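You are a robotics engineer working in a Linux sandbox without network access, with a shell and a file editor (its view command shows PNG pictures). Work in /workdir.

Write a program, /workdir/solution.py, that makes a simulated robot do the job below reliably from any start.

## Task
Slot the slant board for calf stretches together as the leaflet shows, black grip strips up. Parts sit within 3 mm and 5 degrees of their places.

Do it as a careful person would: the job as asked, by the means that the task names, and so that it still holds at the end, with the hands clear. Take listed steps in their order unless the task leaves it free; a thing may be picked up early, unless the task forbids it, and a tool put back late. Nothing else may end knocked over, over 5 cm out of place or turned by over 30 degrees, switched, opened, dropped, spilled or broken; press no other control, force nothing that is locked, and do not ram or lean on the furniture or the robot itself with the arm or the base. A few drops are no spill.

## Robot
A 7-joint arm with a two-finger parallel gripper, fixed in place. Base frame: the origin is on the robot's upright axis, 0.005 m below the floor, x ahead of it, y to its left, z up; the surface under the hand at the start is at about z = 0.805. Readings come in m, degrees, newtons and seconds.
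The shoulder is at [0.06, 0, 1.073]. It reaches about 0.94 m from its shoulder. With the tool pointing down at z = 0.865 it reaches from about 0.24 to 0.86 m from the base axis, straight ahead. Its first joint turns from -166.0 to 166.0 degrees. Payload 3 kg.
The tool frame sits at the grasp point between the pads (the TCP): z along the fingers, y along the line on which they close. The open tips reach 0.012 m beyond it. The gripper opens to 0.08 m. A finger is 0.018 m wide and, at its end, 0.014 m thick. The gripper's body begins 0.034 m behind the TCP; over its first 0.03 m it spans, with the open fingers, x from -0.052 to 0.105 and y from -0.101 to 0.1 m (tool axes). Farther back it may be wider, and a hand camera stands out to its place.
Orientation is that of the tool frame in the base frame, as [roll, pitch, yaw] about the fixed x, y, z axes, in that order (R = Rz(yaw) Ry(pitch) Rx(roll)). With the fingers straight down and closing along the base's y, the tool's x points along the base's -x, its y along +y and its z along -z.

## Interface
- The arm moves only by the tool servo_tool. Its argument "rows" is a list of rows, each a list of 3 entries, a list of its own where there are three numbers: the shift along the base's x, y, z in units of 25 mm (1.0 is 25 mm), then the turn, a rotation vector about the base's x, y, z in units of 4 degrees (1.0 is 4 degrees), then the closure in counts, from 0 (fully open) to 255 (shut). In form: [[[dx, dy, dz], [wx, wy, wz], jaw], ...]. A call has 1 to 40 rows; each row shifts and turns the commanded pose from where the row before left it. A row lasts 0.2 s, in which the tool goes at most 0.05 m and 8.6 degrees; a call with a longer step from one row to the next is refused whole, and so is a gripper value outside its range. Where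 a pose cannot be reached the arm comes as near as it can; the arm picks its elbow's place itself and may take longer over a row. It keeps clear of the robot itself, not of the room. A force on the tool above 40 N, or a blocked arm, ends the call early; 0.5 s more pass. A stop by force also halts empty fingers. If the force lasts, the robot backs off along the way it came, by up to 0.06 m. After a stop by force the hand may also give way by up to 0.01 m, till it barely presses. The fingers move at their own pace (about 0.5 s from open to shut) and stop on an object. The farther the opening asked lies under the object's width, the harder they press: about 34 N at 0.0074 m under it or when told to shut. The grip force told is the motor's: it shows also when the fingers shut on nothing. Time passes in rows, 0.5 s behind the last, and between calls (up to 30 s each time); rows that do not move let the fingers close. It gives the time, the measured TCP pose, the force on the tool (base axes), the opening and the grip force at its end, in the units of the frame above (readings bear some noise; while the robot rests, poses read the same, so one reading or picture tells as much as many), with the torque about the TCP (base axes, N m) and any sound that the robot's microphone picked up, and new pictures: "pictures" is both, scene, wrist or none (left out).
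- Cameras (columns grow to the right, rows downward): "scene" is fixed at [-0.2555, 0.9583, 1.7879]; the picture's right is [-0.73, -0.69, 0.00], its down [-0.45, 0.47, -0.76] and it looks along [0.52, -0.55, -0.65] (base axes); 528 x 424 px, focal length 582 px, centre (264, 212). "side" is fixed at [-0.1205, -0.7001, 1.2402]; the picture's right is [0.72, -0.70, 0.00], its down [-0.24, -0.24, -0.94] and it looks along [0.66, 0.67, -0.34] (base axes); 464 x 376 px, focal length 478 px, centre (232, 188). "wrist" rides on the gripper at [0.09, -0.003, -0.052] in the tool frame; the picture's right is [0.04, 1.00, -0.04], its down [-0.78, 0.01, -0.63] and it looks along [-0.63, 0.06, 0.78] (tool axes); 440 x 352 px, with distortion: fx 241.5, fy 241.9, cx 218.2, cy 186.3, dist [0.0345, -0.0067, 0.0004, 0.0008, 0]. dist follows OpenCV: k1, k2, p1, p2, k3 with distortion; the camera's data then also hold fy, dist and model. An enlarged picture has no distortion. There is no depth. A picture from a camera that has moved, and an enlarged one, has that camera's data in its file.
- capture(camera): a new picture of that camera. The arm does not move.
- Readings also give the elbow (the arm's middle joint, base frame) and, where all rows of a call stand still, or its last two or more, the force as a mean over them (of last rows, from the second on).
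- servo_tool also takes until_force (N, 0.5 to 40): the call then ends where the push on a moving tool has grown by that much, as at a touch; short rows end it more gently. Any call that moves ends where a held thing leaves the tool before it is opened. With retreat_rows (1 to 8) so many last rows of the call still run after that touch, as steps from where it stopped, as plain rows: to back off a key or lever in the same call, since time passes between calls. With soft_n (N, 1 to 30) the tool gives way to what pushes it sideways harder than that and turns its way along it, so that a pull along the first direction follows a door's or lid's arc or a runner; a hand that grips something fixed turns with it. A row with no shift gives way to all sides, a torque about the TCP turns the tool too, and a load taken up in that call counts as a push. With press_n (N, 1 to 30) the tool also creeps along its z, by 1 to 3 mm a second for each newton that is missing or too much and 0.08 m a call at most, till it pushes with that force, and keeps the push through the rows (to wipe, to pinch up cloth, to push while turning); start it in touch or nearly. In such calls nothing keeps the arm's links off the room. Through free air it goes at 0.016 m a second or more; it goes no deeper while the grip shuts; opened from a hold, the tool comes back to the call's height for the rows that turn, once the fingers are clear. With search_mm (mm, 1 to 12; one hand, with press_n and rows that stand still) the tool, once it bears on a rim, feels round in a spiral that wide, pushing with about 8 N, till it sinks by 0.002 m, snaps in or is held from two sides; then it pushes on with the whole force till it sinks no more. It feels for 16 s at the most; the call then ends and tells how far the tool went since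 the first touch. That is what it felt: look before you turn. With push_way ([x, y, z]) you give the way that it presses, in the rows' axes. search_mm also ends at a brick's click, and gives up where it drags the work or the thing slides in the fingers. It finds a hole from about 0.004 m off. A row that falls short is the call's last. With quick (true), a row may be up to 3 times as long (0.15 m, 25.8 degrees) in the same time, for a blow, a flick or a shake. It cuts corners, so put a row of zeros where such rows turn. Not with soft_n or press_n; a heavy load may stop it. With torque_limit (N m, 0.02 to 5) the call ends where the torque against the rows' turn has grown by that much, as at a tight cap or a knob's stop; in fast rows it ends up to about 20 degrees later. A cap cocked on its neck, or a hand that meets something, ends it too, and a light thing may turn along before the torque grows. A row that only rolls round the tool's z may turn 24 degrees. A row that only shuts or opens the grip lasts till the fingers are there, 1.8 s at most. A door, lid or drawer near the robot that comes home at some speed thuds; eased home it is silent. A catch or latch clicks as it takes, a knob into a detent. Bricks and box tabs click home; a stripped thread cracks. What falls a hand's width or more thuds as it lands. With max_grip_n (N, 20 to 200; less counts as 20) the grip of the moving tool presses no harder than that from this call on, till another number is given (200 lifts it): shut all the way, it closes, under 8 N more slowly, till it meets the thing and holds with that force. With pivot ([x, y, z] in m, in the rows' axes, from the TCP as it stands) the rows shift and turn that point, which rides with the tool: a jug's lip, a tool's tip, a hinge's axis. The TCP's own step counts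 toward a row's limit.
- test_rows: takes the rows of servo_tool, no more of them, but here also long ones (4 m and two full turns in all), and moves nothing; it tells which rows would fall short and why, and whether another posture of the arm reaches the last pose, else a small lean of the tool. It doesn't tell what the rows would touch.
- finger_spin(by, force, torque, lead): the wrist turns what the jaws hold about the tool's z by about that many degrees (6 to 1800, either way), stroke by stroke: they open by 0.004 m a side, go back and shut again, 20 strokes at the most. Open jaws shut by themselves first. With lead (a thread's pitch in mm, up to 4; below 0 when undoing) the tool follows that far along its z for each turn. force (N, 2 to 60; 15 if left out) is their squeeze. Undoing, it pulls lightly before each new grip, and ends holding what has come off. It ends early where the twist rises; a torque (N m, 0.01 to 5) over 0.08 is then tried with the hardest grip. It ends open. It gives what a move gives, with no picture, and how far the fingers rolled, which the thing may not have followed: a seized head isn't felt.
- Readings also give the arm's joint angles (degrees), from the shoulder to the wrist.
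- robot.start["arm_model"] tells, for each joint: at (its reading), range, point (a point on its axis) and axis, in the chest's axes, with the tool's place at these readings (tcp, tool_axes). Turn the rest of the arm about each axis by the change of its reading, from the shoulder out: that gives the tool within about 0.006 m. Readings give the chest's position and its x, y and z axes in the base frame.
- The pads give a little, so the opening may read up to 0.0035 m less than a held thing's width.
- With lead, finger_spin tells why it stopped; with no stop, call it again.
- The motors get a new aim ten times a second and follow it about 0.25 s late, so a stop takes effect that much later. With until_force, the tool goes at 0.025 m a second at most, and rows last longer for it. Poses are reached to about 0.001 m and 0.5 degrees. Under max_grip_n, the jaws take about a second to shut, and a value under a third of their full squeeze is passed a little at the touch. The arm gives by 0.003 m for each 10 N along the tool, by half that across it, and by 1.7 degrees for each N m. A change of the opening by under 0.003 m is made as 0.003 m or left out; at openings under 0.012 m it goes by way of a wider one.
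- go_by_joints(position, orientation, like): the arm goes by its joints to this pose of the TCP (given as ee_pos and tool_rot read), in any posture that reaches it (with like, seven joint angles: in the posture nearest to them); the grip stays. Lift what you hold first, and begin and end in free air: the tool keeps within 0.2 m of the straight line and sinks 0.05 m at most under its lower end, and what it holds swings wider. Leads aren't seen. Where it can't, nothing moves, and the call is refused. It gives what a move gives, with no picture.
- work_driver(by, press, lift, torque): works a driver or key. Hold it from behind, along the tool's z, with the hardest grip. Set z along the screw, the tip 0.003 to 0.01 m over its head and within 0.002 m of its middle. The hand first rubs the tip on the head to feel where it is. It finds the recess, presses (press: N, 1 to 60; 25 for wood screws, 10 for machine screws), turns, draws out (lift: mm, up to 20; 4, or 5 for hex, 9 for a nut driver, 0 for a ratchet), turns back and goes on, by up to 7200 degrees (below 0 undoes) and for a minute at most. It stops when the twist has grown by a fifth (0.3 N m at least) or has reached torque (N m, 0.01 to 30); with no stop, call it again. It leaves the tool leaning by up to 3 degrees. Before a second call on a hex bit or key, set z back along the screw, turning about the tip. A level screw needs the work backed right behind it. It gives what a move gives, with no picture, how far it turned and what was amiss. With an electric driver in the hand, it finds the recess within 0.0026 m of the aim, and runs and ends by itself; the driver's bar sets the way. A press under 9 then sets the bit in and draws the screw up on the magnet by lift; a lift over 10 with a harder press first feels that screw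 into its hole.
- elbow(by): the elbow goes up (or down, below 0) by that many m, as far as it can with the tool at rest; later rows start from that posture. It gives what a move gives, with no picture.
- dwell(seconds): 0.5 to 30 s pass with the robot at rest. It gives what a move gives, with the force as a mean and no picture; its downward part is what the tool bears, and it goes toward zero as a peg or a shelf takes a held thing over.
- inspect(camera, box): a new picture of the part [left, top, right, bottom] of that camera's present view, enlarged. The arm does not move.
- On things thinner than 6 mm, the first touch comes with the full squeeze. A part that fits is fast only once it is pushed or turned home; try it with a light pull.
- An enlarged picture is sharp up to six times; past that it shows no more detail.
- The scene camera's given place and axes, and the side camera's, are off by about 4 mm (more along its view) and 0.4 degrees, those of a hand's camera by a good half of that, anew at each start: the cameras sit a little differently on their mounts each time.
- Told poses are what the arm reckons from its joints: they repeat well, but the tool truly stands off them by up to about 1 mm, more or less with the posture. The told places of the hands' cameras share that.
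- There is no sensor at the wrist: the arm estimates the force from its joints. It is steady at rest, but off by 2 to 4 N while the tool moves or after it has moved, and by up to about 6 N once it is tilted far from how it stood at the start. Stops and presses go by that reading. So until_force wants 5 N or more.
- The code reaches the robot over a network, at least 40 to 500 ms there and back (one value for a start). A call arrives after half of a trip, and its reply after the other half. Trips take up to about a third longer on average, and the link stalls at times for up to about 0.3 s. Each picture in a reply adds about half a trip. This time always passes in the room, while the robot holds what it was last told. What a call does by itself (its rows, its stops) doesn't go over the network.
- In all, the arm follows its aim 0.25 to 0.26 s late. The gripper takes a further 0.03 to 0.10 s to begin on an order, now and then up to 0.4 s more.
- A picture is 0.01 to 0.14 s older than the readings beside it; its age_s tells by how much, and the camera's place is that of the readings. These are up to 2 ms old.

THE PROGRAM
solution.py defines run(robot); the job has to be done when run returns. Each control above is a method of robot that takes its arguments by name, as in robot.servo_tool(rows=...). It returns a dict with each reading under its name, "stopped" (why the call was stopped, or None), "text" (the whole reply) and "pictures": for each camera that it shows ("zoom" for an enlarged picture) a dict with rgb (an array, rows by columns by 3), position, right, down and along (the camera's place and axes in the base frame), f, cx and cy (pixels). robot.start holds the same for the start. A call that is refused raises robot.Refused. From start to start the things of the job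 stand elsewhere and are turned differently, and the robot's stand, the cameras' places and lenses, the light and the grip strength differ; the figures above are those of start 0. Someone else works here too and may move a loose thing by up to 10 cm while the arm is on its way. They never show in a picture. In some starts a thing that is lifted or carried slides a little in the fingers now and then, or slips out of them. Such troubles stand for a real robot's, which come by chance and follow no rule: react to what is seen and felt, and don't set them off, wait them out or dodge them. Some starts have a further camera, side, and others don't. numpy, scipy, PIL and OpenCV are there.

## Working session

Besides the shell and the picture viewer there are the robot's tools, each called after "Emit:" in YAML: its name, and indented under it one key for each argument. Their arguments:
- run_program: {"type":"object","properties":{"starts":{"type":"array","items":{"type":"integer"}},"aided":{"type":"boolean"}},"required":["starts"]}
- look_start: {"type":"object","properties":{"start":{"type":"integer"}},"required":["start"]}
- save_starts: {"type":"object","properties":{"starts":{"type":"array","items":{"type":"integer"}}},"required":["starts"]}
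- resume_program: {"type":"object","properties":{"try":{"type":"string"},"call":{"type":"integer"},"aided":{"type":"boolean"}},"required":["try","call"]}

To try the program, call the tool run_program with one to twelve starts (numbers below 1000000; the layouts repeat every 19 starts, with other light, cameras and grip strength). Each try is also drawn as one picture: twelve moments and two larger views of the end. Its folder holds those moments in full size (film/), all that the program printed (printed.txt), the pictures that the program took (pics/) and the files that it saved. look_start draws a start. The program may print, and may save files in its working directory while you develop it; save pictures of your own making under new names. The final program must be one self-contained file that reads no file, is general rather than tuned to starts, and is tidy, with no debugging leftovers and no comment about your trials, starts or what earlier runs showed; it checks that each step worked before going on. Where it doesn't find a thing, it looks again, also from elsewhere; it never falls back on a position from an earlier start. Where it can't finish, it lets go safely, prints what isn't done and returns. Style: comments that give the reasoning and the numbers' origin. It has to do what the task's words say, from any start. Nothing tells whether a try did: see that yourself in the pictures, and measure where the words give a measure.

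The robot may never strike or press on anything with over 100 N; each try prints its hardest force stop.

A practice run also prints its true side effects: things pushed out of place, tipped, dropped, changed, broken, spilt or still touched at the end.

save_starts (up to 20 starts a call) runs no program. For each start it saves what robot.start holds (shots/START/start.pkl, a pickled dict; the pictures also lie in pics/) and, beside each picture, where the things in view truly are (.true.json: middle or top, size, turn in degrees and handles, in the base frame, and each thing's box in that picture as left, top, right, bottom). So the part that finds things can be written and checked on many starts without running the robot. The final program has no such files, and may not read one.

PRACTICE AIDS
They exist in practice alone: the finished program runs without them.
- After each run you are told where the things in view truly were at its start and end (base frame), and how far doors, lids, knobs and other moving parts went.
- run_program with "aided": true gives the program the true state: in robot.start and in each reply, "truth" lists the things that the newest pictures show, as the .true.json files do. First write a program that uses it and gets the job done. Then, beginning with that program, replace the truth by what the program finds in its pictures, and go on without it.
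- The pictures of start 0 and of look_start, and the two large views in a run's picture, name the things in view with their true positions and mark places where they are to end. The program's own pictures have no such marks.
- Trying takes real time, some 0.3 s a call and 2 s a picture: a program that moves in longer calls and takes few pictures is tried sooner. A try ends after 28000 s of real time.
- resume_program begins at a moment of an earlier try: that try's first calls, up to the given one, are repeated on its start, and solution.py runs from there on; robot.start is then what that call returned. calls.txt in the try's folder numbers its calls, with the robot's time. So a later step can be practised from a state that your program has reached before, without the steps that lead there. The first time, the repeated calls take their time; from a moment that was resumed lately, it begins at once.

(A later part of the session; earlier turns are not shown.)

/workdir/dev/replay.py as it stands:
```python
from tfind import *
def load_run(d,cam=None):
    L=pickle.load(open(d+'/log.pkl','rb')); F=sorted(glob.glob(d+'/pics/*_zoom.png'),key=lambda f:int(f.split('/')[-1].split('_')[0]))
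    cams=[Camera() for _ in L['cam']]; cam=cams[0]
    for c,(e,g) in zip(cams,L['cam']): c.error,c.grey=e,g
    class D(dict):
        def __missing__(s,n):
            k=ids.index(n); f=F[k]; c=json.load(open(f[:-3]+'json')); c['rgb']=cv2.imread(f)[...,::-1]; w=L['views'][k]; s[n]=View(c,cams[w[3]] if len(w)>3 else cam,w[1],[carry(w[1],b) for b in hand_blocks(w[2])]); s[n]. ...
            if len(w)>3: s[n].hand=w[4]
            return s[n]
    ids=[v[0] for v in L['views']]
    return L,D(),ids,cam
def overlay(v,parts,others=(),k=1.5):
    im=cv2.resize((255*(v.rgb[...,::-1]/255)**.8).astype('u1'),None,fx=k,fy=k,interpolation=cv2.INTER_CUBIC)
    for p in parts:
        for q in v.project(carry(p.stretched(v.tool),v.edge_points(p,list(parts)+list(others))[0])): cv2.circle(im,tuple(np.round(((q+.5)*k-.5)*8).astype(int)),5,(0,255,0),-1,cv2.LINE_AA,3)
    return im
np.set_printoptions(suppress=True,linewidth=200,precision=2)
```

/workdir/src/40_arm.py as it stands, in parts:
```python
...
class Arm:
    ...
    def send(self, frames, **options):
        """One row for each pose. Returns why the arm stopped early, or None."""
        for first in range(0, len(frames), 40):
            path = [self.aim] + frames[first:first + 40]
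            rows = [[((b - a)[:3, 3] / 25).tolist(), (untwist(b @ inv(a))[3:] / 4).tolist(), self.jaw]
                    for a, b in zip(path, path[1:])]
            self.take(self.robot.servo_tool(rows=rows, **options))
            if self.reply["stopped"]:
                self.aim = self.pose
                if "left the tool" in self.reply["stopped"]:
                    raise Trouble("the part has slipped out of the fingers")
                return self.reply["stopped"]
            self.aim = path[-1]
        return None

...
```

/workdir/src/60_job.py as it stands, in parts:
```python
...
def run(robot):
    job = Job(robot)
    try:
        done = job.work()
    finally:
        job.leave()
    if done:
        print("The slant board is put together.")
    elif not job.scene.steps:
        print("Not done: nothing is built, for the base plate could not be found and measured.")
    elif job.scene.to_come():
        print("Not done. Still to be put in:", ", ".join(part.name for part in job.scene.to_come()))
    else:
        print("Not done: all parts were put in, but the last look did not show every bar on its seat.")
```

```bash
cd /workdir && cat src/30_vision.py; cat dev/t17.py; cat dev/drop.py; cat dev/x_drag.py; cat build.sh
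```

```text
# --------------------------------------------------------------------------------------
# Seeing: a coarse search by edges and colours, then a fit of the model's edges.
# --------------------------------------------------------------------------------------

class Part:
    """A part of the kit. Its pose is in the base frame or, while held, in the tool's."""

    def __init__(self, name, frame, scale, held=False):
        self.name, self.pose, self.scale, self.held = name, frame, scale, held
        self.shape = SHAPES[name]
        self.score = 0.0
        self.place = None           # its pose on the plate, once that is settled
        self.set_aside = False      # whether the robot has put it where it lies

    def at(self, frame, held=False):
        return Part(self.name, frame, self.scale, held)

    def stretched(self, tool=None):
        """The pose with the scale in it: from nominal sizes to the base frame."""
        frame = tool @ self.pose if self.held else self.pose
        return frame @ np.diag([self.scale] * 3 + [1])

    def solids(self, tool=None, pegs=False):
        back = inv(self.stretched(tool)) * self.scale
        return [planes @ back for planes in self.shape.solids + pegs * self.shape.pegs]

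    def outline(self, count=60):
        return carry(self.stretched(), np.r_[thinned(self.shape.edges, count)[:, :3], self.shape.corners])

    def corners(self, tool=None):
        return carry(self.stretched(tool), self.shape.corners)

    def middle(self):
        corners = self.shape.corners
        return carry(self.stretched(), (corners.min(0) + corners.max(0)) / 2)


def joined(parts):
    """The parts as one, in the frame of the first."""
    whole = parts[0].at(parts[0].pose)
    whole.shape = shape = Shape()
    for part in parts:
        frame, rows = inv(whole.stretched()) @ part.stretched(), part.shape.edges
        vectors = (rows[:, 3:15].reshape(-1, 3) @ frame[:3, :3].T).reshape(-1, 12)
        shape.edges = np.r_[shape.edges, np.c_[carry(frame, rows[:, :3]), vectors, rows[:, 15:]]]
        shape.solids += [planes @ inv(frame) for planes in part.shape.solids]
    return whole


def ramp(values, zero, one):
    return np.clip((values - zero) / (one - zero), 0, 1)


def thinned(rows, count):
    return rows[np.linspace(0, len(rows) - 1, count).round().astype(int)]


def sample(image, pixels, how=cv2.INTER_LINEAR):
    """The image at an array of (column, row), of any shape."""
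    flat = pixels.reshape(len(pixels), -1, 2).astype(np.float32)
    values = cv2.remap(image, flat, None, how, borderMode=cv2.BORDER_REPLICATE)
    return values.reshape(pixels.shape[:-1] + image.shape[2:])


# How far the cameras may sit off their told poses, along and about their own axes.
HAND_CAMERA_SLACK = [2.5, 2.5, 5, 0.3, 0.3, 0.3]
FIXED_CAMERA_SLACK = [4, 4, 15, 0.4, 0.4, 0.4]


class Camera:
    """A camera's lens, how it sits off its told pose, and the mean grey of its pictures."""

    def __init__(self, name="wrist", picture=None):
        self.name = name
        self.lens = picture and {key: value for key, value in picture.items() if key != "rgb"}
        self.size = picture and np.array(picture["rgb"].shape[1::-1])
        self.error = np.eye(4)
        self.grey = 128.0

    def crop(self, points):
        """The box of pixels that frames the points, given in the camera's frame."""
        lens, size = self.lens, self.size
        ratio = np.clip(points[:, :2] / np.maximum(points[:, 2:], 1), -1.3, 1.3)
        bulge = 1 + lens.get("dist", [0])[0] * dot(ratio, ratio)[:, None]
        pixels = ratio * bulge * lens["f"] + (lens["cx"], lens["cy"])
        low, high = np.clip([pixels.min(0) - 8, pixels.max(0) + 8], 0, size)
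        half = size * np.clip(((high - low) / size).max(), 0.2, 1) / 2
        middle = np.clip((low + high) / 2, half, size - half)
        return [int(value) for value in (*(middle - half), *(middle + half))]


def camera_pose(picture):
    axes = np.c_[picture["right"], picture["down"], picture["along"]]
    return pose(Rotation.from_matrix(axes).as_matrix(), 1000 * np.array(picture["position"]))


class View:
    """An enlarged (so undistorted) picture, with the hand's state when it was taken."""

    DIRECTIONS = 8
    # Brightness and two colour differences. Colour counts more, as shadows have none.
    OPPONENT = np.array([[1 / 3, 1 / 3, 1 / 3], [0.9, -0.9, 0], [0.4, 0.4, -0.8]], np.float32)

    def __init__(self, picture, camera, tool, robot_blocks, distance=470.0):
        self.camera, self.tool, self.distance = camera, tool, distance
        self.told = camera_pose(picture)
        self.focal = picture["f"]
        self.centre = np.array([picture["cx"], picture["cy"]]) - 0.5
        self.rgb = cv2.GaussianBlur(np.asarray(picture["rgb"], np.float32), (0, 0), 0.6)
        self.size = np.array(self.rgb.shape[1::-1])
        self.hand = [hull(block) for block in robot_blocks]
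        self.maps, self.segments = {}, None

    @property
    def pose(self):
        return self.told @ self.camera.error

    @property
    def eye(self):
        return self.pose[:3, 3]

    def project(self, points):
        local = carry(inv(self.pose), points)
        return local[..., :2] / np.maximum(local[..., 2:], 1) * self.focal + self.centre

    def rays(self, pixels):
        flat = (pixels - self.centre) / self.focal
        return unit(np.concatenate([flat, 1 + 0 * flat[..., :1]], -1) @ self.pose[:3, :3].T)

    def meet(self, rays, height):
        return self.eye + rays * (height - self.eye[2]) / rays[..., 2:]

    def frames(self, pixels, margin=3):
        return ((pixels > margin) & (pixels < self.size - 1 - margin)).all(-1)

    def shows(self, points, others=()):
        """Which points are in the picture, behind neither the hand nor the other parts."""
        result = self.frames(self.project(points))
        result[result] = ~hidden(points[result], self.eye, self.hand, skin=-2.5)
        solids = [planes for other in others for planes in other.solids(self.tool)]
        result[result] = ~hidden(points[result], self.eye, solids, skin=-0.3)
        return result

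    def edge_points(self, part, others=()):
        """Shape.edges_from for this picture; the points are still in the part's frame."""
        frame = part.stretched(self.tool)
        rows = part.shape.edges_from(carry(inv(frame), self.eye))
        shows = self.shows(carry(frame, rows[0]), [o for o in others if o is not part])
        return [row[shows] for row in rows]

    def colours(self, rgb):
        """How well pixels go with each of the kit's four colours, from 0 to 1.

        The bounds are wide, for the light, the camera and the wood all vary."""
        red, green, blue = np.moveaxis(np.log(rgb + 8), -1, 0)
        bright = (red + green + blue) / 3 - np.log(self.camera.grey)
        walnut = ramp(red - green, 0.06, 0.16) * ramp(bright, 0.1, -0.2)
        pale = ramp(bright, -0.6, -0.25) * ramp(red - blue, 0.02, 0.17)
        teal = ramp(green - red, 0.05, 0.25) * ramp(abs(green - blue), 0.45, 0.25)
        black = ramp(bright, -0.05, -0.35) * ramp(abs(red - blue), 0.7, 0.45)
        return np.array([walnut * ramp(red - blue, 0.25, 0.42), pale, teal, black])

    def look_up(self, x, y, layers, cell):
        """Read coarse maps of the picture, whose pixels are `cell` mm wide at its subject,
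        along the rays (x, y, 1). The first layers tell how near an edge of each direction
        is, the next ones the colours. Also returns where the picture is clear."""
        shrink = max(round(cell * self.focal / self.distance), 1)
        if shrink not in self.maps:
            rgb = cv2.resize(self.rgb, None, fx=1 / shrink, fy=1 / shrink, interpolation=cv2.INTER_AREA)
            tone = np.log(rgb + 15) @ self.OPPONENT.T
            by_x, by_y = cv2.Sobel(tone, -1, 1, 0) / 4, cv2.Sobel(tone, -1, 0, 1) / 4
            cosine, sine = dot(by_x, by_x) - dot(by_y, by_y), 2 * dot(by_x, by_y)
            power = np.hypot(cosine, sine)
            # Wood grain gives steps of up to 10 %, which count half.
            strength, normal = power / (power + 0.1 ** 2), np.arctan2(sine, cosine) / 2
            edges = [strength * np.sin(normal - k * np.pi / self.DIRECTIONS) ** 8
                     for k in range(self.DIRECTIONS)]
            edges = [cv2.GaussianBlur(cv2.dilate(edge, None), (0, 0), 0.8) for edge in edges]
            clear = np.pad(np.ones(np.subtract(power.shape, 2), np.uint8), 1)
            self.maps[shrink] = np.r_[edges, self.colours(rgb)].astype(np.float32) * clear, clear
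        maps, clear = self.maps[shrink]
        column, row = (np.clip((ray * self.focal + centre + 0.5) / shrink, 0, size - 1).astype(np.int32)
                       for ray, centre, size in zip((x, y), self.centre.tolist(), clear.shape[::-1]))
        index = row * clear.shape[1] + column
        return maps.take(index + layers * clear.size), clear.take(index)

    def direction(self, x, y):
        """The layer for edges that run along (x, y)."""
        return np.rint(np.arctan2(y, x) * (self.DIRECTIONS / np.pi)).astype(np.int32) % self.DIRECTIONS


def likeness(part, frames, views):
    """How well the views go with the part in each of many poses, roughly, from 0 to 1."""
    if len(frames) > 5000:
        return np.concatenate([likeness(part, some, views) for some in np.array_split(frames, 2)])
    # The plate is sought before its size is known, so on coarser maps.
    shape, cell = part.shape, 4.0 if part.name == "plate" else 2.0
    rows = np.concatenate([thinned(shape.edges[shape.edges[:, -1] == kind], 28)
                           for kind in (LONG, SHORT)]).astype(np.float32)
    points, tangents, face_a, face_b = np.split(rows[:, :12], 4, axis=1)
    patches, normals = np.split(shape.patches.astype(np.float32), 2, axis=1)
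    # Half a view with nothing in it is counted in, so that more views make a pose likelier.
    total, seen = np.zeros(len(frames)), 0.5
    for view in views if len(frames) else ():
        local = (inv(view.pose) @ (view.tool if part.held else np.eye(4)) @ frames).astype(np.float32)
        axes, places = local[:, :3, :3], local[:, :3, 3:] / np.float32(part.scale)
        eyes = -(axes * places).sum(1)

        def turned(vectors):
            return (axes.reshape(-1, 3) @ vectors.T).reshape(len(frames), 3, -1)

        def rays(points):
            x, y, z = np.moveaxis(turned(points) + places, 1, 0)
            return x / np.maximum(z, 1), y / np.maximum(z, 1)

        x, y = rays(points)
        along = turned(tangents)
        layers = view.direction(along[:, 0] - x * along[:, 2], along[:, 1] - y * along[:, 2])
        near, clear = view.look_up(x, y, layers, cell)
        shows = clear & ((eyes @ face_a.T > dot(points, face_a)) | (eyes @ face_b.T > dot(points, face_b)))
        sums, counts = (values.reshape(len(frames), 2, -1).sum(2) for values in (near * shows, shows))
        score, share = np.sqrt((sums / (counts + 1)).prod(1)), clear.mean(1) ** 2
        agree, clear = view.look_up(*rays(patches), View.DIRECTIONS + shape.colours, cell)
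        shows = clear & (eyes @ normals.T - dot(patches, normals) > 0.25 * view.distance)
        for colour in set(shape.colours):
            some = shows & (shape.colours == colour)
            score *= ((agree * some).sum(1) + 1) / (some.sum(1) + 1)
        total, seen = total + share * score, seen + share
    return total / seen


class Match:
    """Edges of the picture that lie within `reach` pixels of a part's edge points."""

    def __init__(self, view, part, others, reach_mm, least_reach=2.0):
        self.view, self.part = view, part
        points, tangents, dark, self.kinds = view.edge_points(part, others)
        self.points = points
        if not len(points):
            return
        frame = part.stretched(view.tool)
        places = carry(frame, points)
        pixels = view.project(places)
        along = unit(view.project(carry(frame, points + 0.1 * tangents)) - pixels)
        self.normals = normals = along[:, ::-1] * (1, -1)
        darker = np.sign(dot(view.project(carry(frame, points + 0.1 * dark)) - pixels, normals))
        self.per_mm = view.focal / norm(places - view.eye, axis=1)
        reach = np.clip(reach_mm * self.per_mm, least_reach, 40)[:, None]
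        self.reach = reach[:, 0]
        steps = np.arange(-np.ceil(reach.max()) - 1, np.ceil(reach.max()) + 1.1, 0.5)
        # Three parallel cuts across each edge point, averaged against the grain.
        cuts = (pixels[:, None, None] + steps[:, None, None] * normals[:, None, None]
                + np.array([[-1.5], [0], [1.5]]) * along[:, None, None])
        profile = sample(view.rgb, cuts, cv2.INTER_CUBIC).mean(2) @ View.OPPONENT.T
        change = profile[:, 2:] - profile[:, :-2]
        size = norm(change, axis=2)
        before, here, after = size[:, :-2], size[:, 1:-1], size[:, 2:]
        contrast = here / (profile[:, 2:-2, 0] + 40)
        peak = (here >= before) & (here > after) & (abs(steps[2:-2]) <= reach)
        peak &= change[:, 1:-1, 0] * darker[:, None] <= 0
        merit = peak * contrast ** 0.7 * np.exp(-(steps[2:-2] / reach) ** 2)
        best = np.arange(len(points)), merit.argmax(1)
        curve = np.minimum(before[best] - 2 * here[best] + after[best], -1e-6)
        self.offsets = steps[2:-2][best[1]] + np.clip(
            0.25 * (before[best] - after[best]) / curve, -0.5, 0.5)
        self.pixels = pixels + self.offsets[:, None] * normals
        # Below 1 % a pixel an edge is lost in the camera's grain.
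        self.weights = peak[best] * ramp(contrast[best], 0.008, 0.05)

    def errors(self):
        """Distances to the matched edges in pixels, and how they change with the part's
        pose, the camera's pose and the scale."""
        view, part = self.view, self.part
        to_camera = inv(view.pose) @ part.stretched(view.tool)
        local = carry(to_camera, self.points)
        ratio = local[:, :2] / local[:, 2:]
        errors = dot(ratio * view.focal + view.centre - self.pixels, self.normals)
        slope = np.c_[self.normals, -dot(ratio, self.normals)] * view.focal / local[:, 2:]
        own = slope @ to_camera[:3, :3] / part.scale
        by_part = np.c_[own, np.radians(np.cross(self.points * part.scale, own))]
        by_camera = -np.c_[slope, np.radians(np.cross(local, slope))]
        return errors, by_part, by_camera, dot(own, self.points)


def fit(parts, views, slack, others=(), reaches=(4, 2.5, 1.5, 1, 0.6), camera_slack=None,
        scale_slack=1e-6):
    """Move the parts until their edges lie on those in the pictures.

    slack says how far each part may be from its pose, along and about its own axes. With
    camera_slack, the camera of the last view is corrected too; with scale_slack, the scale."""
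    count, camera = len(parts), views[-1].camera
    firsts = [part.pose for part in parts]
    first_error, first_scale = camera.error, parts[0].scale
    stiffness = 1 / np.r_[np.broadcast_to(slack, (count, 6)).ravel(),
                          camera_slack or [1e-4] * 6, scale_slack] ** 2
    everything = list(parts) + [other for other in others if other not in parts]
    for reach in reaches:
        matches = [(k, Match(view, part, everything, reach))
                   for k, part in enumerate(parts) for view in views]
        for _ in range(4):
            gone = [untwist(inv(first) @ part.pose) for first, part in zip(firsts, parts)]
            gone += [untwist(inv(first_error) @ camera.error), [parts[0].scale - first_scale]]
            curvature, gradient = np.diag(stiffness), stiffness * np.concatenate(gone)
            for k, match in matches:
                if len(match.points):
                    errors, by_part, by_camera, by_scale = match.errors()
                    slopes = np.c_[by_part, by_camera * (match.view.camera is camera), by_scale]
                    # Cauchy weights: a point that has caught a foreign edge counts little.
                    weights = match.weights / (1 + (4 * errors / match.reach) ** 2)
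                    # However sharp the picture, the model is no better than some 0.3 mm,
                    # and some ten neighbouring points share their error.
                    weights = 0.1 * weights / (0.5 ** 2 + (0.3 * match.per_mm) ** 2)
                    columns = np.r_[6 * k:6 * k + 6, 6 * count:6 * count + 7]
                    curvature[np.ix_(columns, columns)] += slopes.T * weights @ slopes
                    gradient[columns] += slopes.T @ (weights * errors)
            step = -np.linalg.solve(curvature, gradient)
            for k, part in enumerate(parts):
                part.pose = part.pose @ twist(step[6 * k:6 * k + 6])
                part.scale += step[-1]
            if camera_slack:
                camera.error = camera.error @ twist(step[-7:-1])


# Scores of judge(): a true pose gets 0.6 to 0.95, an empty place about 0.2.
SURE, SEEN, GONE = 0.7, 0.5, 0.38


def judge(part, views, others=()):
    """How well the pictures bear out the part's pose, from 0 to 1: by the shares of each
    kind of edge point that have an edge within 0.5 mm (or a pixel)."""
    hits = {LONG: [], SHORT: [], ROUND: []}
    for view in views:
        match = Match(view, part, others, 2, least_reach=3.5)
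        if len(match.points):
            near = abs(match.offsets) < np.maximum(0.5 * match.per_mm, 0.8)
            for kind in hits:
                hits[kind] += list((near * ramp(match.weights, 0, 0.5))[match.kinds == kind])
    # A handful of points could match anything, so each kind starts with a few misses.
    shares = [sum(some) / (len(some) + 3) for some in hits.values() if len(some) > 5]
    return np.prod(shares) ** (1 / len(shares)) if shares else 0.0


def reconcile(plate, views, height=None):
    """Set the plate's pose, its scale and the error of the hand's camera so that the views
    agree. The plate's height may be given. Returns how far the worst view is still off.

    Each posture of the arm has its own error, so each view is first fitted alone, and then
    all count alike. A small tilt of the hand that they share is allowed for."""
    sightings = {}
    for view in views:
        seen = plate.at(plate.pose)
        fit([seen], [view], [2, 2, 2, 0.5, 0.5, 0.5], reaches=(3, 2, 1.5, 1, 0.6))
        if judge(seen, [view]) > SURE:
            sightings[view] = inv(view.pose) @ seen.pose
    if len(sightings) < len(views) - 2:
        return np.inf

    def unpack(values):
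        frame = shift(*values[:3]) @ plate.pose @ turn(values[3] * Z)
        return frame, 1 + values[4] / 100, twist(values[5:11]), np.r_[values[11:], 0]

    def misses(values):
        frame, growth, error, tilt = unpack(values)
        return np.array([untwist(inv(frame) @ turn_about(view.tool[:3, 3], tilt) @ view.told @ error
                                 @ pose(seen[:3, :3], growth * seen[:3, 3]))
                         for view, seen in sightings.items()])

    def residuals(values):
        # The arm's poses scatter by some 0.3 mm and 0.07 degrees; one view tells the plate's
        # tilt to 0.2 degrees.
        return np.r_[(misses(values) / [0.3, 0.3, 0.4, 0.2, 0.2, 0.07]).ravel(),
                     values[5:] / np.r_[HAND_CAMERA_SLACK, 0.15, 0.15],
                     0 if height is None else (plate.pose[2, 3] + values[2] - height) / 0.1]

    values = least_squares(residuals, np.zeros(13)).x
    worst = norm(misses(values)[:, :3], axis=1).max()
    plate.pose, growth, views[0].camera.error, _ = unpack(values)
    plate.scale *= growth
    return worst


def clash(part, others):
    """Whether the part takes up the same room as one of the others."""
    for other in others:
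        for a, b in ((part, other), (other, part)):
            points, normals = np.split(a.shape.patches, 2, axis=1)
            if (depth_in(carry(a.stretched(), points - 4 * normals), b.solids()) > -2).mean() > 0.1:
                return True
    return False



def lies_over(part, other):
    """Whether some of the part is straight above the other, by more than a graze."""
    enter, _ = passage(part.outline(200), -Z, other.solids())
    return part is not other and ((enter > -3) & (enter < 300)).sum() > 10
# offline recovery chains: part of step k lies toppled on the plate / desk
from state import *
import t14
@functools.lru_cache
def desk_of(run,n):
    sc=load_state(run,n).scene; L,D,ids,cam=load_run('/workdir/runs/'+run); W=[w[0] for w in L['views'] if w[3]==0]
    return Desk([D[i] for i in W[13:25]],sc.plate,sc.table)
def chain(run,n,k,seed,verbose=False):
    st=int(run.split('start')[1]); job=load_state(run,n); sc=job.scene; P=job.planner; rng=np.random.default_rng(seed); s=sc.scale
    sc.held=None; sc.desk=desk_of(run,n); P.failed=[]; P.used_spots=[]; sc.built=[]; sc.loose=[Part(nm,F,s) for nm,F,_ in true_poses(truth(st),s) if nm!='plate']
    for i in range(k+1):
        due=sc.to_come()[0]; p=min([q for q in sc.loose if q.name==due.name],key=lambda q:norm(q.middle()-sc.plate.middle())); sc.loose.remove(p)
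        if i<k: sc.built.append(due)
    up=[Y,-Y,-Z][rng.integers(3 if p.name=='slat' else 2)]
    for _ in range(3000):
        on=k<2 and seed%2; c=carry(sc.plate.pose,np.r_[rng.uniform(-1,1,2)*((100,40) if on else (330,200)),0]); c[2]=sc.plate.pose[2,3] if on else sc.table+8*(seed%2)
        q=p.at(shift(*c)@turn(rng.uniform(0,360)*Z)@resting(p,up,0).pose)
        if all(depth_in(q.outline(200)+2*Z,o.solids()).max()<-1.5 and not lies_over(o,q) for o in sc.others()) and sc.desk.below(q.outline(),(sc.desk.room>0)|(sc.desk.clutter>0)).mean()>.8: break
    sc.loose.append(q); o=''; t0=time.time()
    for _ in range(verbose or 7):
        m=next(filter(None,P.choices()),None)
        if not m: o+='!NONE'; break
        if not m.spot:
            if m.part is q: break
            sc.loose.remove(m.part); continue
        o+=(str(turns_left(m.part.name,m.spot.pose[2,:3])) if m.part is q else m.part.name[0])
        if verbose: print(m.part.name,m.grip.frame[:3,3],round(m.grip.cost,1),round(m.grip.width),round(tilt_of(m.part.pose@m.grip.frame)),round(tilt_of(m.spot.pose@m.grip.frame)),m.spot.middle(),job.arm.wrist(m.spot.pose@m.grip.frame)[1:])
        sc.loose.remove(m.part); sc.loose.append(m.spot); P.used_spots.append(m.spot.middle())
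        if m.part is q: q=m.spot
    chain.job,chain.q=job,q
    return o+'(%d)'%(time.time()-t0)
S=[('017_start11',157),('017_start0',95)]+[(r,sorted(int(f.split('_')[-1][:-4]) for f in glob.glob(f'/workdir/runs/{r}/state_*'))[2]) for r in ('015_start14','015_start4','015_start16','018_start15','018_start21','018_start26')]
if __name__=='__main__':
    for k in map(int,sys.argv[1:]):
        for run,n in S: print(k,run,*[chain(run,n,k,seed) for seed in range(3)],flush=True)
# drop.py start:step:fraction:roll[:last_step] ...  builds a test solution.py that lets the part of that step fall on its way
import sys,pickle,os
cfg={}
for a in sys.argv[1:]:
    v=a.split(':'); s=pickle.load(open(f'/workdir/shots/{v[0]}/start.pkl','rb'))
    cfg[round(float(sum(s['pictures']['scene']['position'])),3)]=(int(v[1]),float(v[2]),int(v[4]) if len(v)>4 else int(v[1]),float(v[3]))
open('/tmp/x_drop.py','w').write('''
_CFG = %r
_hover = Scene.hover; _done = []
def _cfg(r): return _CFG[round(float(sum(r.start['pictures']['scene']['position'])), 3)]
def _h(self, goal):
    k, frac, last, roll = _cfg(self.arm.robot)
    if _done or len(self.built) != k or self.held.name != self.to_come()[0].name: return _hover(self, goal)
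    _done.append(1); arm = self.arm; a, b = arm.polar(arm.aim), arm.polar(goal)
    _hover(self, arm.from_polar(a + frac * (b - a)) @ turn(roll * X))
    arm.set_jaws(arm.opening + 14); arm.set_jaws(0)
    raise Trouble('TEST DROP')
Scene.hover = _h
_s1 = Job.step
def _one(self):
    if not RESUME: self.last = _cfg(self.arm.robot)[2]
    _s1(self)
    if len(self.scene.built) > self.last: self.scene.steps = self.scene.steps[:len(self.scene.built)]
Job.step = _one
_rv = Job.review
Job.review = lambda self: len(self.scene.built) == 10 and _rv(self)
'''%cfg)
os.system('EXTRA=/tmp/x_drop.py /workdir/build.sh')

def _work(self):
    scene, arm = self.scene, self.arm
    self.prepare(); scene.search()
    slats = sorted([p for p in scene.loose if p.name == 'slat'], key=lambda p: p.middle()[2])
    for part, force, axis in ((slats[0], 4, 1), (slats[1], 8, 0), (slats[3], 5, 0)):
        scene.track(part, scene.close_views(part.middle(), 0, part.corners()))
        top = shift(*part.pose[:3, 3] + TIP * Z) @ scene.facing(part.pose)
        arm.jaw = arm.counts(0); scene.go(shift(z=30) @ top)
        arm.move(shift(z=-8) @ top, 15, until_force=6)
        way = part.pose[:3, axis] * -np.sign(part.pose[:3, axis] @ part.middle()); way[2] = 0
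        arm.nudge(30 * way, 25, press_n=force)
        arm.aim = arm.pose; arm.nudge(40 * Z, 80); arm.jaw = 0
        before = part.middle(); scene.forget(part); scene.search()
        dbg('DRAG', force, 30 * way, scene.loose[-1].middle() - before)
    return True
Job.work = _work
#!/bin/bash
# build.sh [RUNDIR CALL] : with arguments, embeds the saved state for resume_program; EXTRA=file adds test code
cd /workdir; cat src/*.py dev/hooks.py $EXTRA > solution.py
if [ -n "$1" ]; then python3 -c "
import base64,zlib;print('import base64,zlib; RESUME = $2; _STATE = zlib.decompress(base64.b64decode(%r))'%base64.b64encode(zlib.compress(open('runs/$1/state_$2.pkl','rb').read())))" >> solution.py; fi
python3 -m py_compile solution.py
```

View /workdir/start0/pics/000_scene.png

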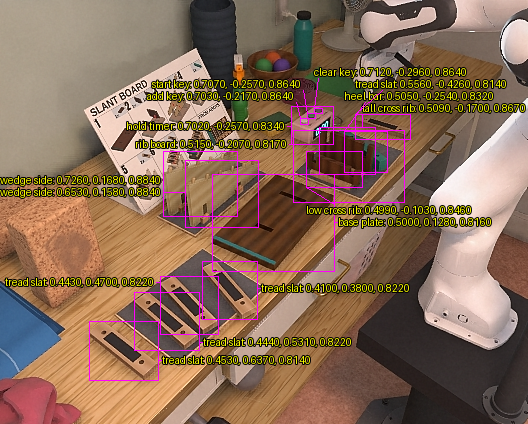

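```bash
cd /workdir && for d in runs/01[5-9]_* runs/02[0-2]_*; do echo -n "$(basename $d): "; grep -v '^$' $d/printed.txt | sed 's/Trouble: the //; s/part has slipped out of the fingers/SLIP/; s/The slant board is put together./OK/' | tr '\n' '|' | cut -c1-330; echo; done; cat dev/sum.sh; cat dev/chk.py; cat dev/state.py; df -h /workdir | tail -1
```

```text
015_start14: 
015_start16: the SLIP|

015_start4: the slat is not where it was seen|

016_start0: TEST DROP|

016_start11: TEST DROP|

016_start3: the base plate has moved|the base plate has moved|the base plate has moved|the base plate has moved|the base plate has moved|the base plate has moved|the base plate has moved|the base plate has moved|

017_start0: TEST DROP|no tall rib is to be had|no tall rib is to be had|no tall rib is to be had|no tall rib is to be had|no tall rib is to be had|no tall rib is to be had|no tall rib is to be had|

017_start11: TEST DROP|the low rib is not where it was seen|the SLIP|no low rib is to be had|no low rib is to be had|no low rib is to be had|no low rib is to be had|no low rib is to be had|

017_start3: TEST DROP|

018_start12: heel bar does not go in.|heel bar does not go in.|OK|

018_start15: heel bar is not where it was seen.|slat is not where it was seen.|slat can't be put in the way it is held.|slat has turned in the fingers.|OK|

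018_start18: OK|

018_start21: low rib can't be put in the way it is held.|low rib has turned in the fingers.|low rib can't be put in the way it is held.|desk is not where the low rib was to be set down.|desk is not where the low rib was to be set down.|desk is not where the low rib was to be set down.|desk is not where the low rib was to be set down.|desk is

018_start22: OK|

018_start25: OK|

018_start26: slat is not where it was seen.|OK|

018_start30: SLIP.|Trouble: no slat is to be had.|Trouble: no slat is to be had.|Trouble: no slat is to be had.|Trouble: no slat is to be had.|Trouble: no slat is to be had.|Not done. Still to be put in: slat|

018_start32: tall rib can't be put in the way it is held.|tall rib has turned in the fingers.|desk is not where the tall rib was to be set down.|desk is not where the tall rib was to be set down.|tall rib has turned in the fingers.|tall rib can't be put in the way it is held.|desk is not where the tall rib was to be set down.|desk is not whe





020_start21: OK|

020_start30: OK|

020_start32: OK|

020_start39: tall rib does not go in.|tall rib does not go in.|tall rib does not go in.|wedge does not go in.|wedge does not go in.|wedge does not go in.|wedge does not go in.|wedge does not go in.|Not done. Still to be put in: wedge, wedge, heel bar, slat, slat, slat, slat, slat|

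020_start43: base plate has moved.|SLIP.|SLIP.|OK|

020_start46: OK|

020_start48: base plate has moved.|OK|

020_start55: OK|

021_start26: OK|

021_start39: OK|

022_start39: slat is not where it was seen.|Trouble: a bar was off its seat.|Trouble: a bar was off its seat.|OK|

022_start58: slat is not where it was seen.|OK|

022_start61: OK|

022_start64: SLIP.|SLIP.|OK|

022_start67: slat is not where it was seen.|OK|

022_start70: SLIP.|SLIP.|SLIP.|wedge does not go in.|base plate has moved.|base plate has moved.|desk is not where the wedge was to be set down.|wedge is not where it was seen.|wedge is not where it was seen.|base plate has moved.|base plate has moved.|base plate has moved.|desk is not where the wedge was to be set down.|Not done. Still to b

022_start73: OK|

022_start75: SLIP.|SLIP.|SLIP.|Trouble: no slat is to be had.|fingers met something at the slat.|fingers met something at the slat.|fingers met something at the slat.|Trouble: no slat is to be had.|Trouble: no slat is to be had.|fingers met something at the slat.|fingers met something at the slat.|Not done. Still to be put in: slat|

#!/bin/bash
# sum.sh RUN [regex] : events only
grep -E "^(${2:-TROUBLE|SLID|found build|found .* False|Traceback|real})" /workdir/runs/$1/trace.txt | sed -E 's/ +/ /g; s/\[ /[/g' | cut -c1-${3:-170}
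# stdin lines: start  plate x y z yaw  then x y z of low, tall, wedge, wedge, heel, 5 slats (mm, from the tool's reply)
from colstat import *
exec(open('/workdir/src/30_vision.py').read()); exec(open('/workdir/src/45_plan.py').read())
for line in sys.stdin:
    a=list(map(float,line.split())); P=shift(*a[1:4])@turn(a[4]*Z); Q=np.reshape(a[5:],(-1,3)); names=['low rib','tall rib','wedge','wedge','heel bar']+['slat']*5; out=[]
    for s in np.arange(.9,1.1,.002):
        for dy in (-.4,0,.4):   # yaw is rounded to a degree
            M=[(n,Part(n,P@turn(dy*Z)@shift(z=10*s)@f,s).middle()) for n,f in leaflet(s,1)]
            e=[min(norm(m-q) for n,m in M if n==name) for name,q in zip(names,Q)]; out.append((norm(e),s,e))
    _,s,e=min(out); print(int(a[0]),'scale %.3f (layout %.3f)'%(s,true_scale(int(a[0]))),np.round(e,1),'OK' if max(e)<3 else 'BAD')
from replay import *
import io
def dbg(*a): pass
for f in ('40_arm','45_plan','50_scene','55_planner','60_job'): exec(compile(open(f'/workdir/src/{f}.py').read(),f,'exec'))
def load_state(run,n):
    class U(pickle.Unpickler):
        def persistent_load(s,p): return None if p[0]=='spy' else SHAPES[p[1]] if p[0]=='shape' else globals()[p[1]]
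    job=Job.__new__(Job); job.__dict__.update(U(open(f'/workdir/runs/{run}/state_{n}.pkl','rb')).load()); return job
def raw_views(run,job,first,last):
    """views by the index of their picture files (no log needed)"""
    F=sorted(glob.glob(f'/workdir/runs/{run}/pics/*_zoom.png'),key=lambda f:int(f.split('/')[-1].split('_')[0])); V=[]
    for f in F[first:last]:
        c=json.load(open(f[:-3]+'json')); c['rgb']=cv2.imread(f)[...,::-1]; tool=camera_pose(c)@inv(job.arm.mount)
        V.append(View(c,job.arm.camera,tool,[carry(tool,b) for b in hand_blocks(80)],420)); V[-1].id=0
    return V
/dev/vda        252G  6.8G   75G   9% /
```

```bash
cd /workdir && for d in runs/01[5-9]_* runs/02[0-2]_*; do grep -B1 "left the tool" $d/trace.txt | grep -E '^ +#' | sed -E 's/ +/ /g; s/ F .* w / w /; s/ q \[.*\] lag.*//; s/ q \[[^]]*\]//' | cut -c1-150 | paste - - | sed "s/^/$(basename $d)/"; done
```

```text
015_start16 #387 t616 27 [344.8 542.7 919.4] w 0.0 17.0 stopped in row 3: the held thing left the tool; the commanded pose is now the measured one	
017_start11 #175 t343 28 [ 840.1 -246.6 976.1] w 0.0 23.7 stopped in row 1: the held thing left the tool; the commanded pose is now the measured one	
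018_start30 #380 t713 26 [762.2 -92.8 963.3] w 0.0 28.8 stopped in row 5: the held thing left the tool; the commanded pose is now the measured one	
019_start0 #182 t368 2 [653.3 82.3 845.5] w 63.3 32.8	 #183 t369 3 [653. 82.2 875.3] w 0.0 26.7 stopped in row 3: the held thing left the tool; the commanded pose is now the measured one
020_start43 #319 t571 15 [ 481.9 410.1 1014.2] w 0.0 26.4 heard: thud stopped in row 9: the held thing left the tool; the commanded pose is now the measured one	 #501 t874 23 [ 546.1 -214.9 1013.4] w 0.0 26.1 heard: thud stopped in row 10: the held thing left the tool; the commanded pose is now the measured on
022_start64 #66 t133 2 [ 479.6 -209.9 879.2] w 11.2 36.7	 #67 t134 3 [ 479.5 -209.8 909.5] w 0.0 24.8 stopped in row 3: the held thing left the tool; the commanded pose is now the measured one
022_start64 #100 t182 5 {'until_force': 12} [440.8 -13.3 911.1] w 0.0 26.3 stopped in row 1: the held thing left the tool; the commanded pose is now the measured	
022_start70 #99 t195 14 [ 621.1 192.5 1036.2] w 0.0 24.6 heard: thud stopped in row 7: the held thing left the tool; the commanded pose is now the measured one	 #119 t223 14 [ 611.9 208.2 1035. ] w 0.0 23.9 heard: thud stopped in row 7: the held thing left the tool; the commanded pose is now the measured one
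022_start70 #141 t254 6 [449.1 394.1 952.9] w 0.0 21.4 heard: thud stopped in row 5: the held thing left the tool; the commanded pose is now the measured one	
022_start75 #237 t477 19 [ 457.9 370.9 1032.2] w 0.0 33.4 heard: thud stopped in row 13: the held thing left the tool; the commanded pose is now the measured one	 #351 t712 12 [ 310.9 626.7 1021.9] w 0.0 32.9 heard: thud stopped in row 7: the held thing left the tool; the commanded pose is now the measured one
022_start75 #484 t916 26 [ 488.4 326. 1020.9] w 0.0 33.4 heard: thud stopped in row 21: the held thing left the tool; the commanded pose is now the measured one	
```

```bash
cd /workdir && for r in 015_start16 018_start30 020_start43 022_start64 022_start70 022_start75; do echo == $r; grep -A400 -m1 "left the tool" runs/$r/trace.txt >/dev/null; awk '/TROUBLE the part has slipped/{f=1} f' runs/$r/trace.txt | grep -E "^(TROUBLE|found)" | sed -E 's/ +/ /g; s/\[ /[/g' | cut -c1-120 | head -14; done
```

```text
== 015_start16
TROUBLE the part has slipped out of the fingers
found slat True 0.76 [342.51 549.82 806.89] 113.87 4.97 [392, 394, 396, 398]
== 018_start30
TROUBLE the part has slipped out of the fingers
found slat True 0.67 [762.09 -91.36 805.61] 45.68 0.56 385
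found slat False 0.49 0.35 [-131.36 836.89 845.12] [-0.41 -0.74 -0.53] 393 417
found slat False 0.5 0.28 [421.14 737.03 953.16] [-0.76 0.35 0.55] 421 445
found slat True 0.5 [72.38 599.39 814.98] -168.41 2.74 489
found slat False 0.52 0.29 [973.27 -174.16 809.07] [-0.14 -0.85 0.51] 513 539
found slat False 0.49 0.3 [-88.31 818.31 867.4 ] [-0.28 -0.83 -0.49] 513 544
found slat False 0.49 0.23 [419.79 841.02 848.03] [-0.3 0.72 0.63] 548 572
TROUBLE no slat is to be had
found slat True 0.51 [72.54 599.47 815.01] -168.44 3.79 578
found slat True 0.48 [72.32 600.06 814.93] -168.33 3.08 602
found slat False 0.49 0.18 [-147.55 843.28 836.52] [-0.21 -0.83 -0.52] 602 626
found slat False 0.53 0.35 [401.34 804.12 907.56] [-0.74 -0.34 -0.58] 630 654
found slat False 0.51 0.12 [8.89 916.78 822.65] [-0.08 -0.93 0.37] 630 658
== 020_start43
TROUBLE the part has slipped out of the fingers
found slat True 0.81 [481.23 447.9 810.42] -179.93 3.77 323
TROUBLE the part has slipped out of the fingers
found slat False 0.73 [545.38 -273.89 806.06] [-0.03 -0.06 -1. ] 505
== 022_start64
TROUBLE the part has slipped out of the fingers
found tall rib True 0.74 [481.04 -210.32 847.36] 172.71 1.02 72
TROUBLE the part has slipped out of the fingers
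found tall rib True 0.68 [439.36 -14.02 849.67] 178.41 4.35 105
== 022_start70
TROUBLE the part has slipped out of the fingers
found low rib True 0.61 [640.34 153.34 834.06] 41.25 0.65 103
TROUBLE the part has slipped out of the fingers
found low rib True 0.74 [645.87 149.26 833.85] -138.88 15.21 123
TROUBLE the part has slipped out of the fingers
found low rib True 0.5 [449.4 380.59 843.42] -135.52 0.91 146
TROUBLE the wedge does not go in
found build 0.4 [0.1 2.49 -0.15 0. 0. 1.22]
found build 0.25 [181.58 -8.63 0.81 0. 0.01 175.99]
found build 0.21 [68.92 -134.23 0.71 -0. 0. 92.6 ]
found build 0.2 [75.52 -182.42 0.35 -0. 0. 93.46]
found build 0.28 [198.15 -10.74 -0.71 -0. 0.01 176.13]
found build 0.25 [184.6 3.72 0.12 -0. -0.01 -178.89]
found build 0.2 [71.11 -122.19 0.76 -0. 0. 92.83]
== 022_start75
TROUBLE the part has slipped out of the fingers
found heel bar False 0.75 [506.81 298.57 821.96] [0.01 0.97 -0.25] 241
TROUBLE the part has slipped out of the fingers
found slat True 0.74 [306.04 667.13 819.46] -142.9 3.68 355
TROUBLE the part has slipped out of the fingers
found slat True 0.7 [511.92 319.25 810.56] 39.31 4.01 488
TROUBLE no slat is to be had
TROUBLE the fingers met something at the slat
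found slat True 0.7 [511.7 318.92 810.85] 39.2 0.68 569
TROUBLE the fingers met something at the slat
found slat True 0.71 [512.2 319.17 811. ] 39.21 1.23 586
TROUBLE the fingers met something at the slat
found slat True 0.72 [512.65 318.54 811.03] 38.99 5.6 603
TROUBLE no slat is to be had
```

```bash
cd /workdir && cat dev/ed.py && cp -r src /tmp/src_c7 && cat > /tmp/e.py <<'E'
from ed import *
E
grep -n "stopped\|press_n" runs/023_*/trace.txt | sed -E 's/ +/ /g; s/ q \[[^]]*\]//' | cut -c1-260 | tail -8; grep DRAG runs/023_*/trace.txt
```

```text
def sub(p,a,b,new):
    p='/workdir/'+p; s=open(p).read(); i=s.index(a); j=s.index(b,i) if b else len(s); open(p,'w').write(s[:i]+new+s[j:])
def rep(p,a,b):
    p='/workdir/'+p; s=open(p).read(); assert s.count(a)==1,(p,a,s.count(a)); open(p,'w').write(s.replace(a,b))
17: #30 t60 12 {'until_force': 6} [469.1 53.4 826.5] F [-8.9, -2.7, 21.5] w 0.0 23.3 stopped in row 10: the force on the tool changed by as much as was asked; the commanded pose now lies on the row's line, as far along as the tool got lag [0. 0. 0.] [-0. 0. -0
50: #62 t139 13 {'until_force': 6} [344.7 541.1 829.4] F [1.0, -1.0, -0.2] w 0.0 25.0 stopped in row 13: the force on the tool changed by as much as was asked; the commanded pose now lies on the row's line, as far along as the tool got lag [0. 0. 0.] [ 0. 0. -
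51: #63 t140 6 {'press_n': 4} [316.4 532.1 829.7] F [3.2, 0.8, 3.5] w 0.0 24.0 lag [0.2 0.4 0.3] [ 0. -0.1 -0.1]
66: #79 t173 13 {'until_force': 6} [ 475.3 -434.7 830.4] F [0.8, 0.3, 0.1] w 0.0 24.8 stopped in row 12: the force on the tool changed by as much as was asked; the commanded pose now lies on the row's line, as far along as the tool got lag [0. 0. 0.] [0. 0. 0.
67: #80 t174 6 {'press_n': 8} [ 488. -408.3 830.4] F [0.0, -1.0, 8.5] w 0.0 24.8 lag [ 0.2 -0.8 0. ] [-0.4 -0.2 -0.1]
81: #95 t204 13 {'until_force': 6} [421.4 284.6 830.9] F [2.3, -0.5, -0.1] w 0.0 17.8 stopped in row 12: the force on the tool changed by as much as was asked; the commanded pose now lies on the row's line, as far along as the tool got lag [0. 0. 0.] [ 0. 0. -
82: #96 t206 6 {'press_n': 5} [392.7 284.7 830.8] F [1.8, -2.7, 4.2] w 0.0 17.7 lag [ 1.3 -0.2 -0.1] [-0. -0.1 -0. ]
DRAG 4 [-28.5   -9.36   0.  ] [-26.22  -9.15   1.45]
DRAG 8 [12.51 27.17  0.  ] [12.76 24.59  0.68]
DRAG 5 [-30.     0.29   0.  ] [-26.72   0.13   0.55]
```

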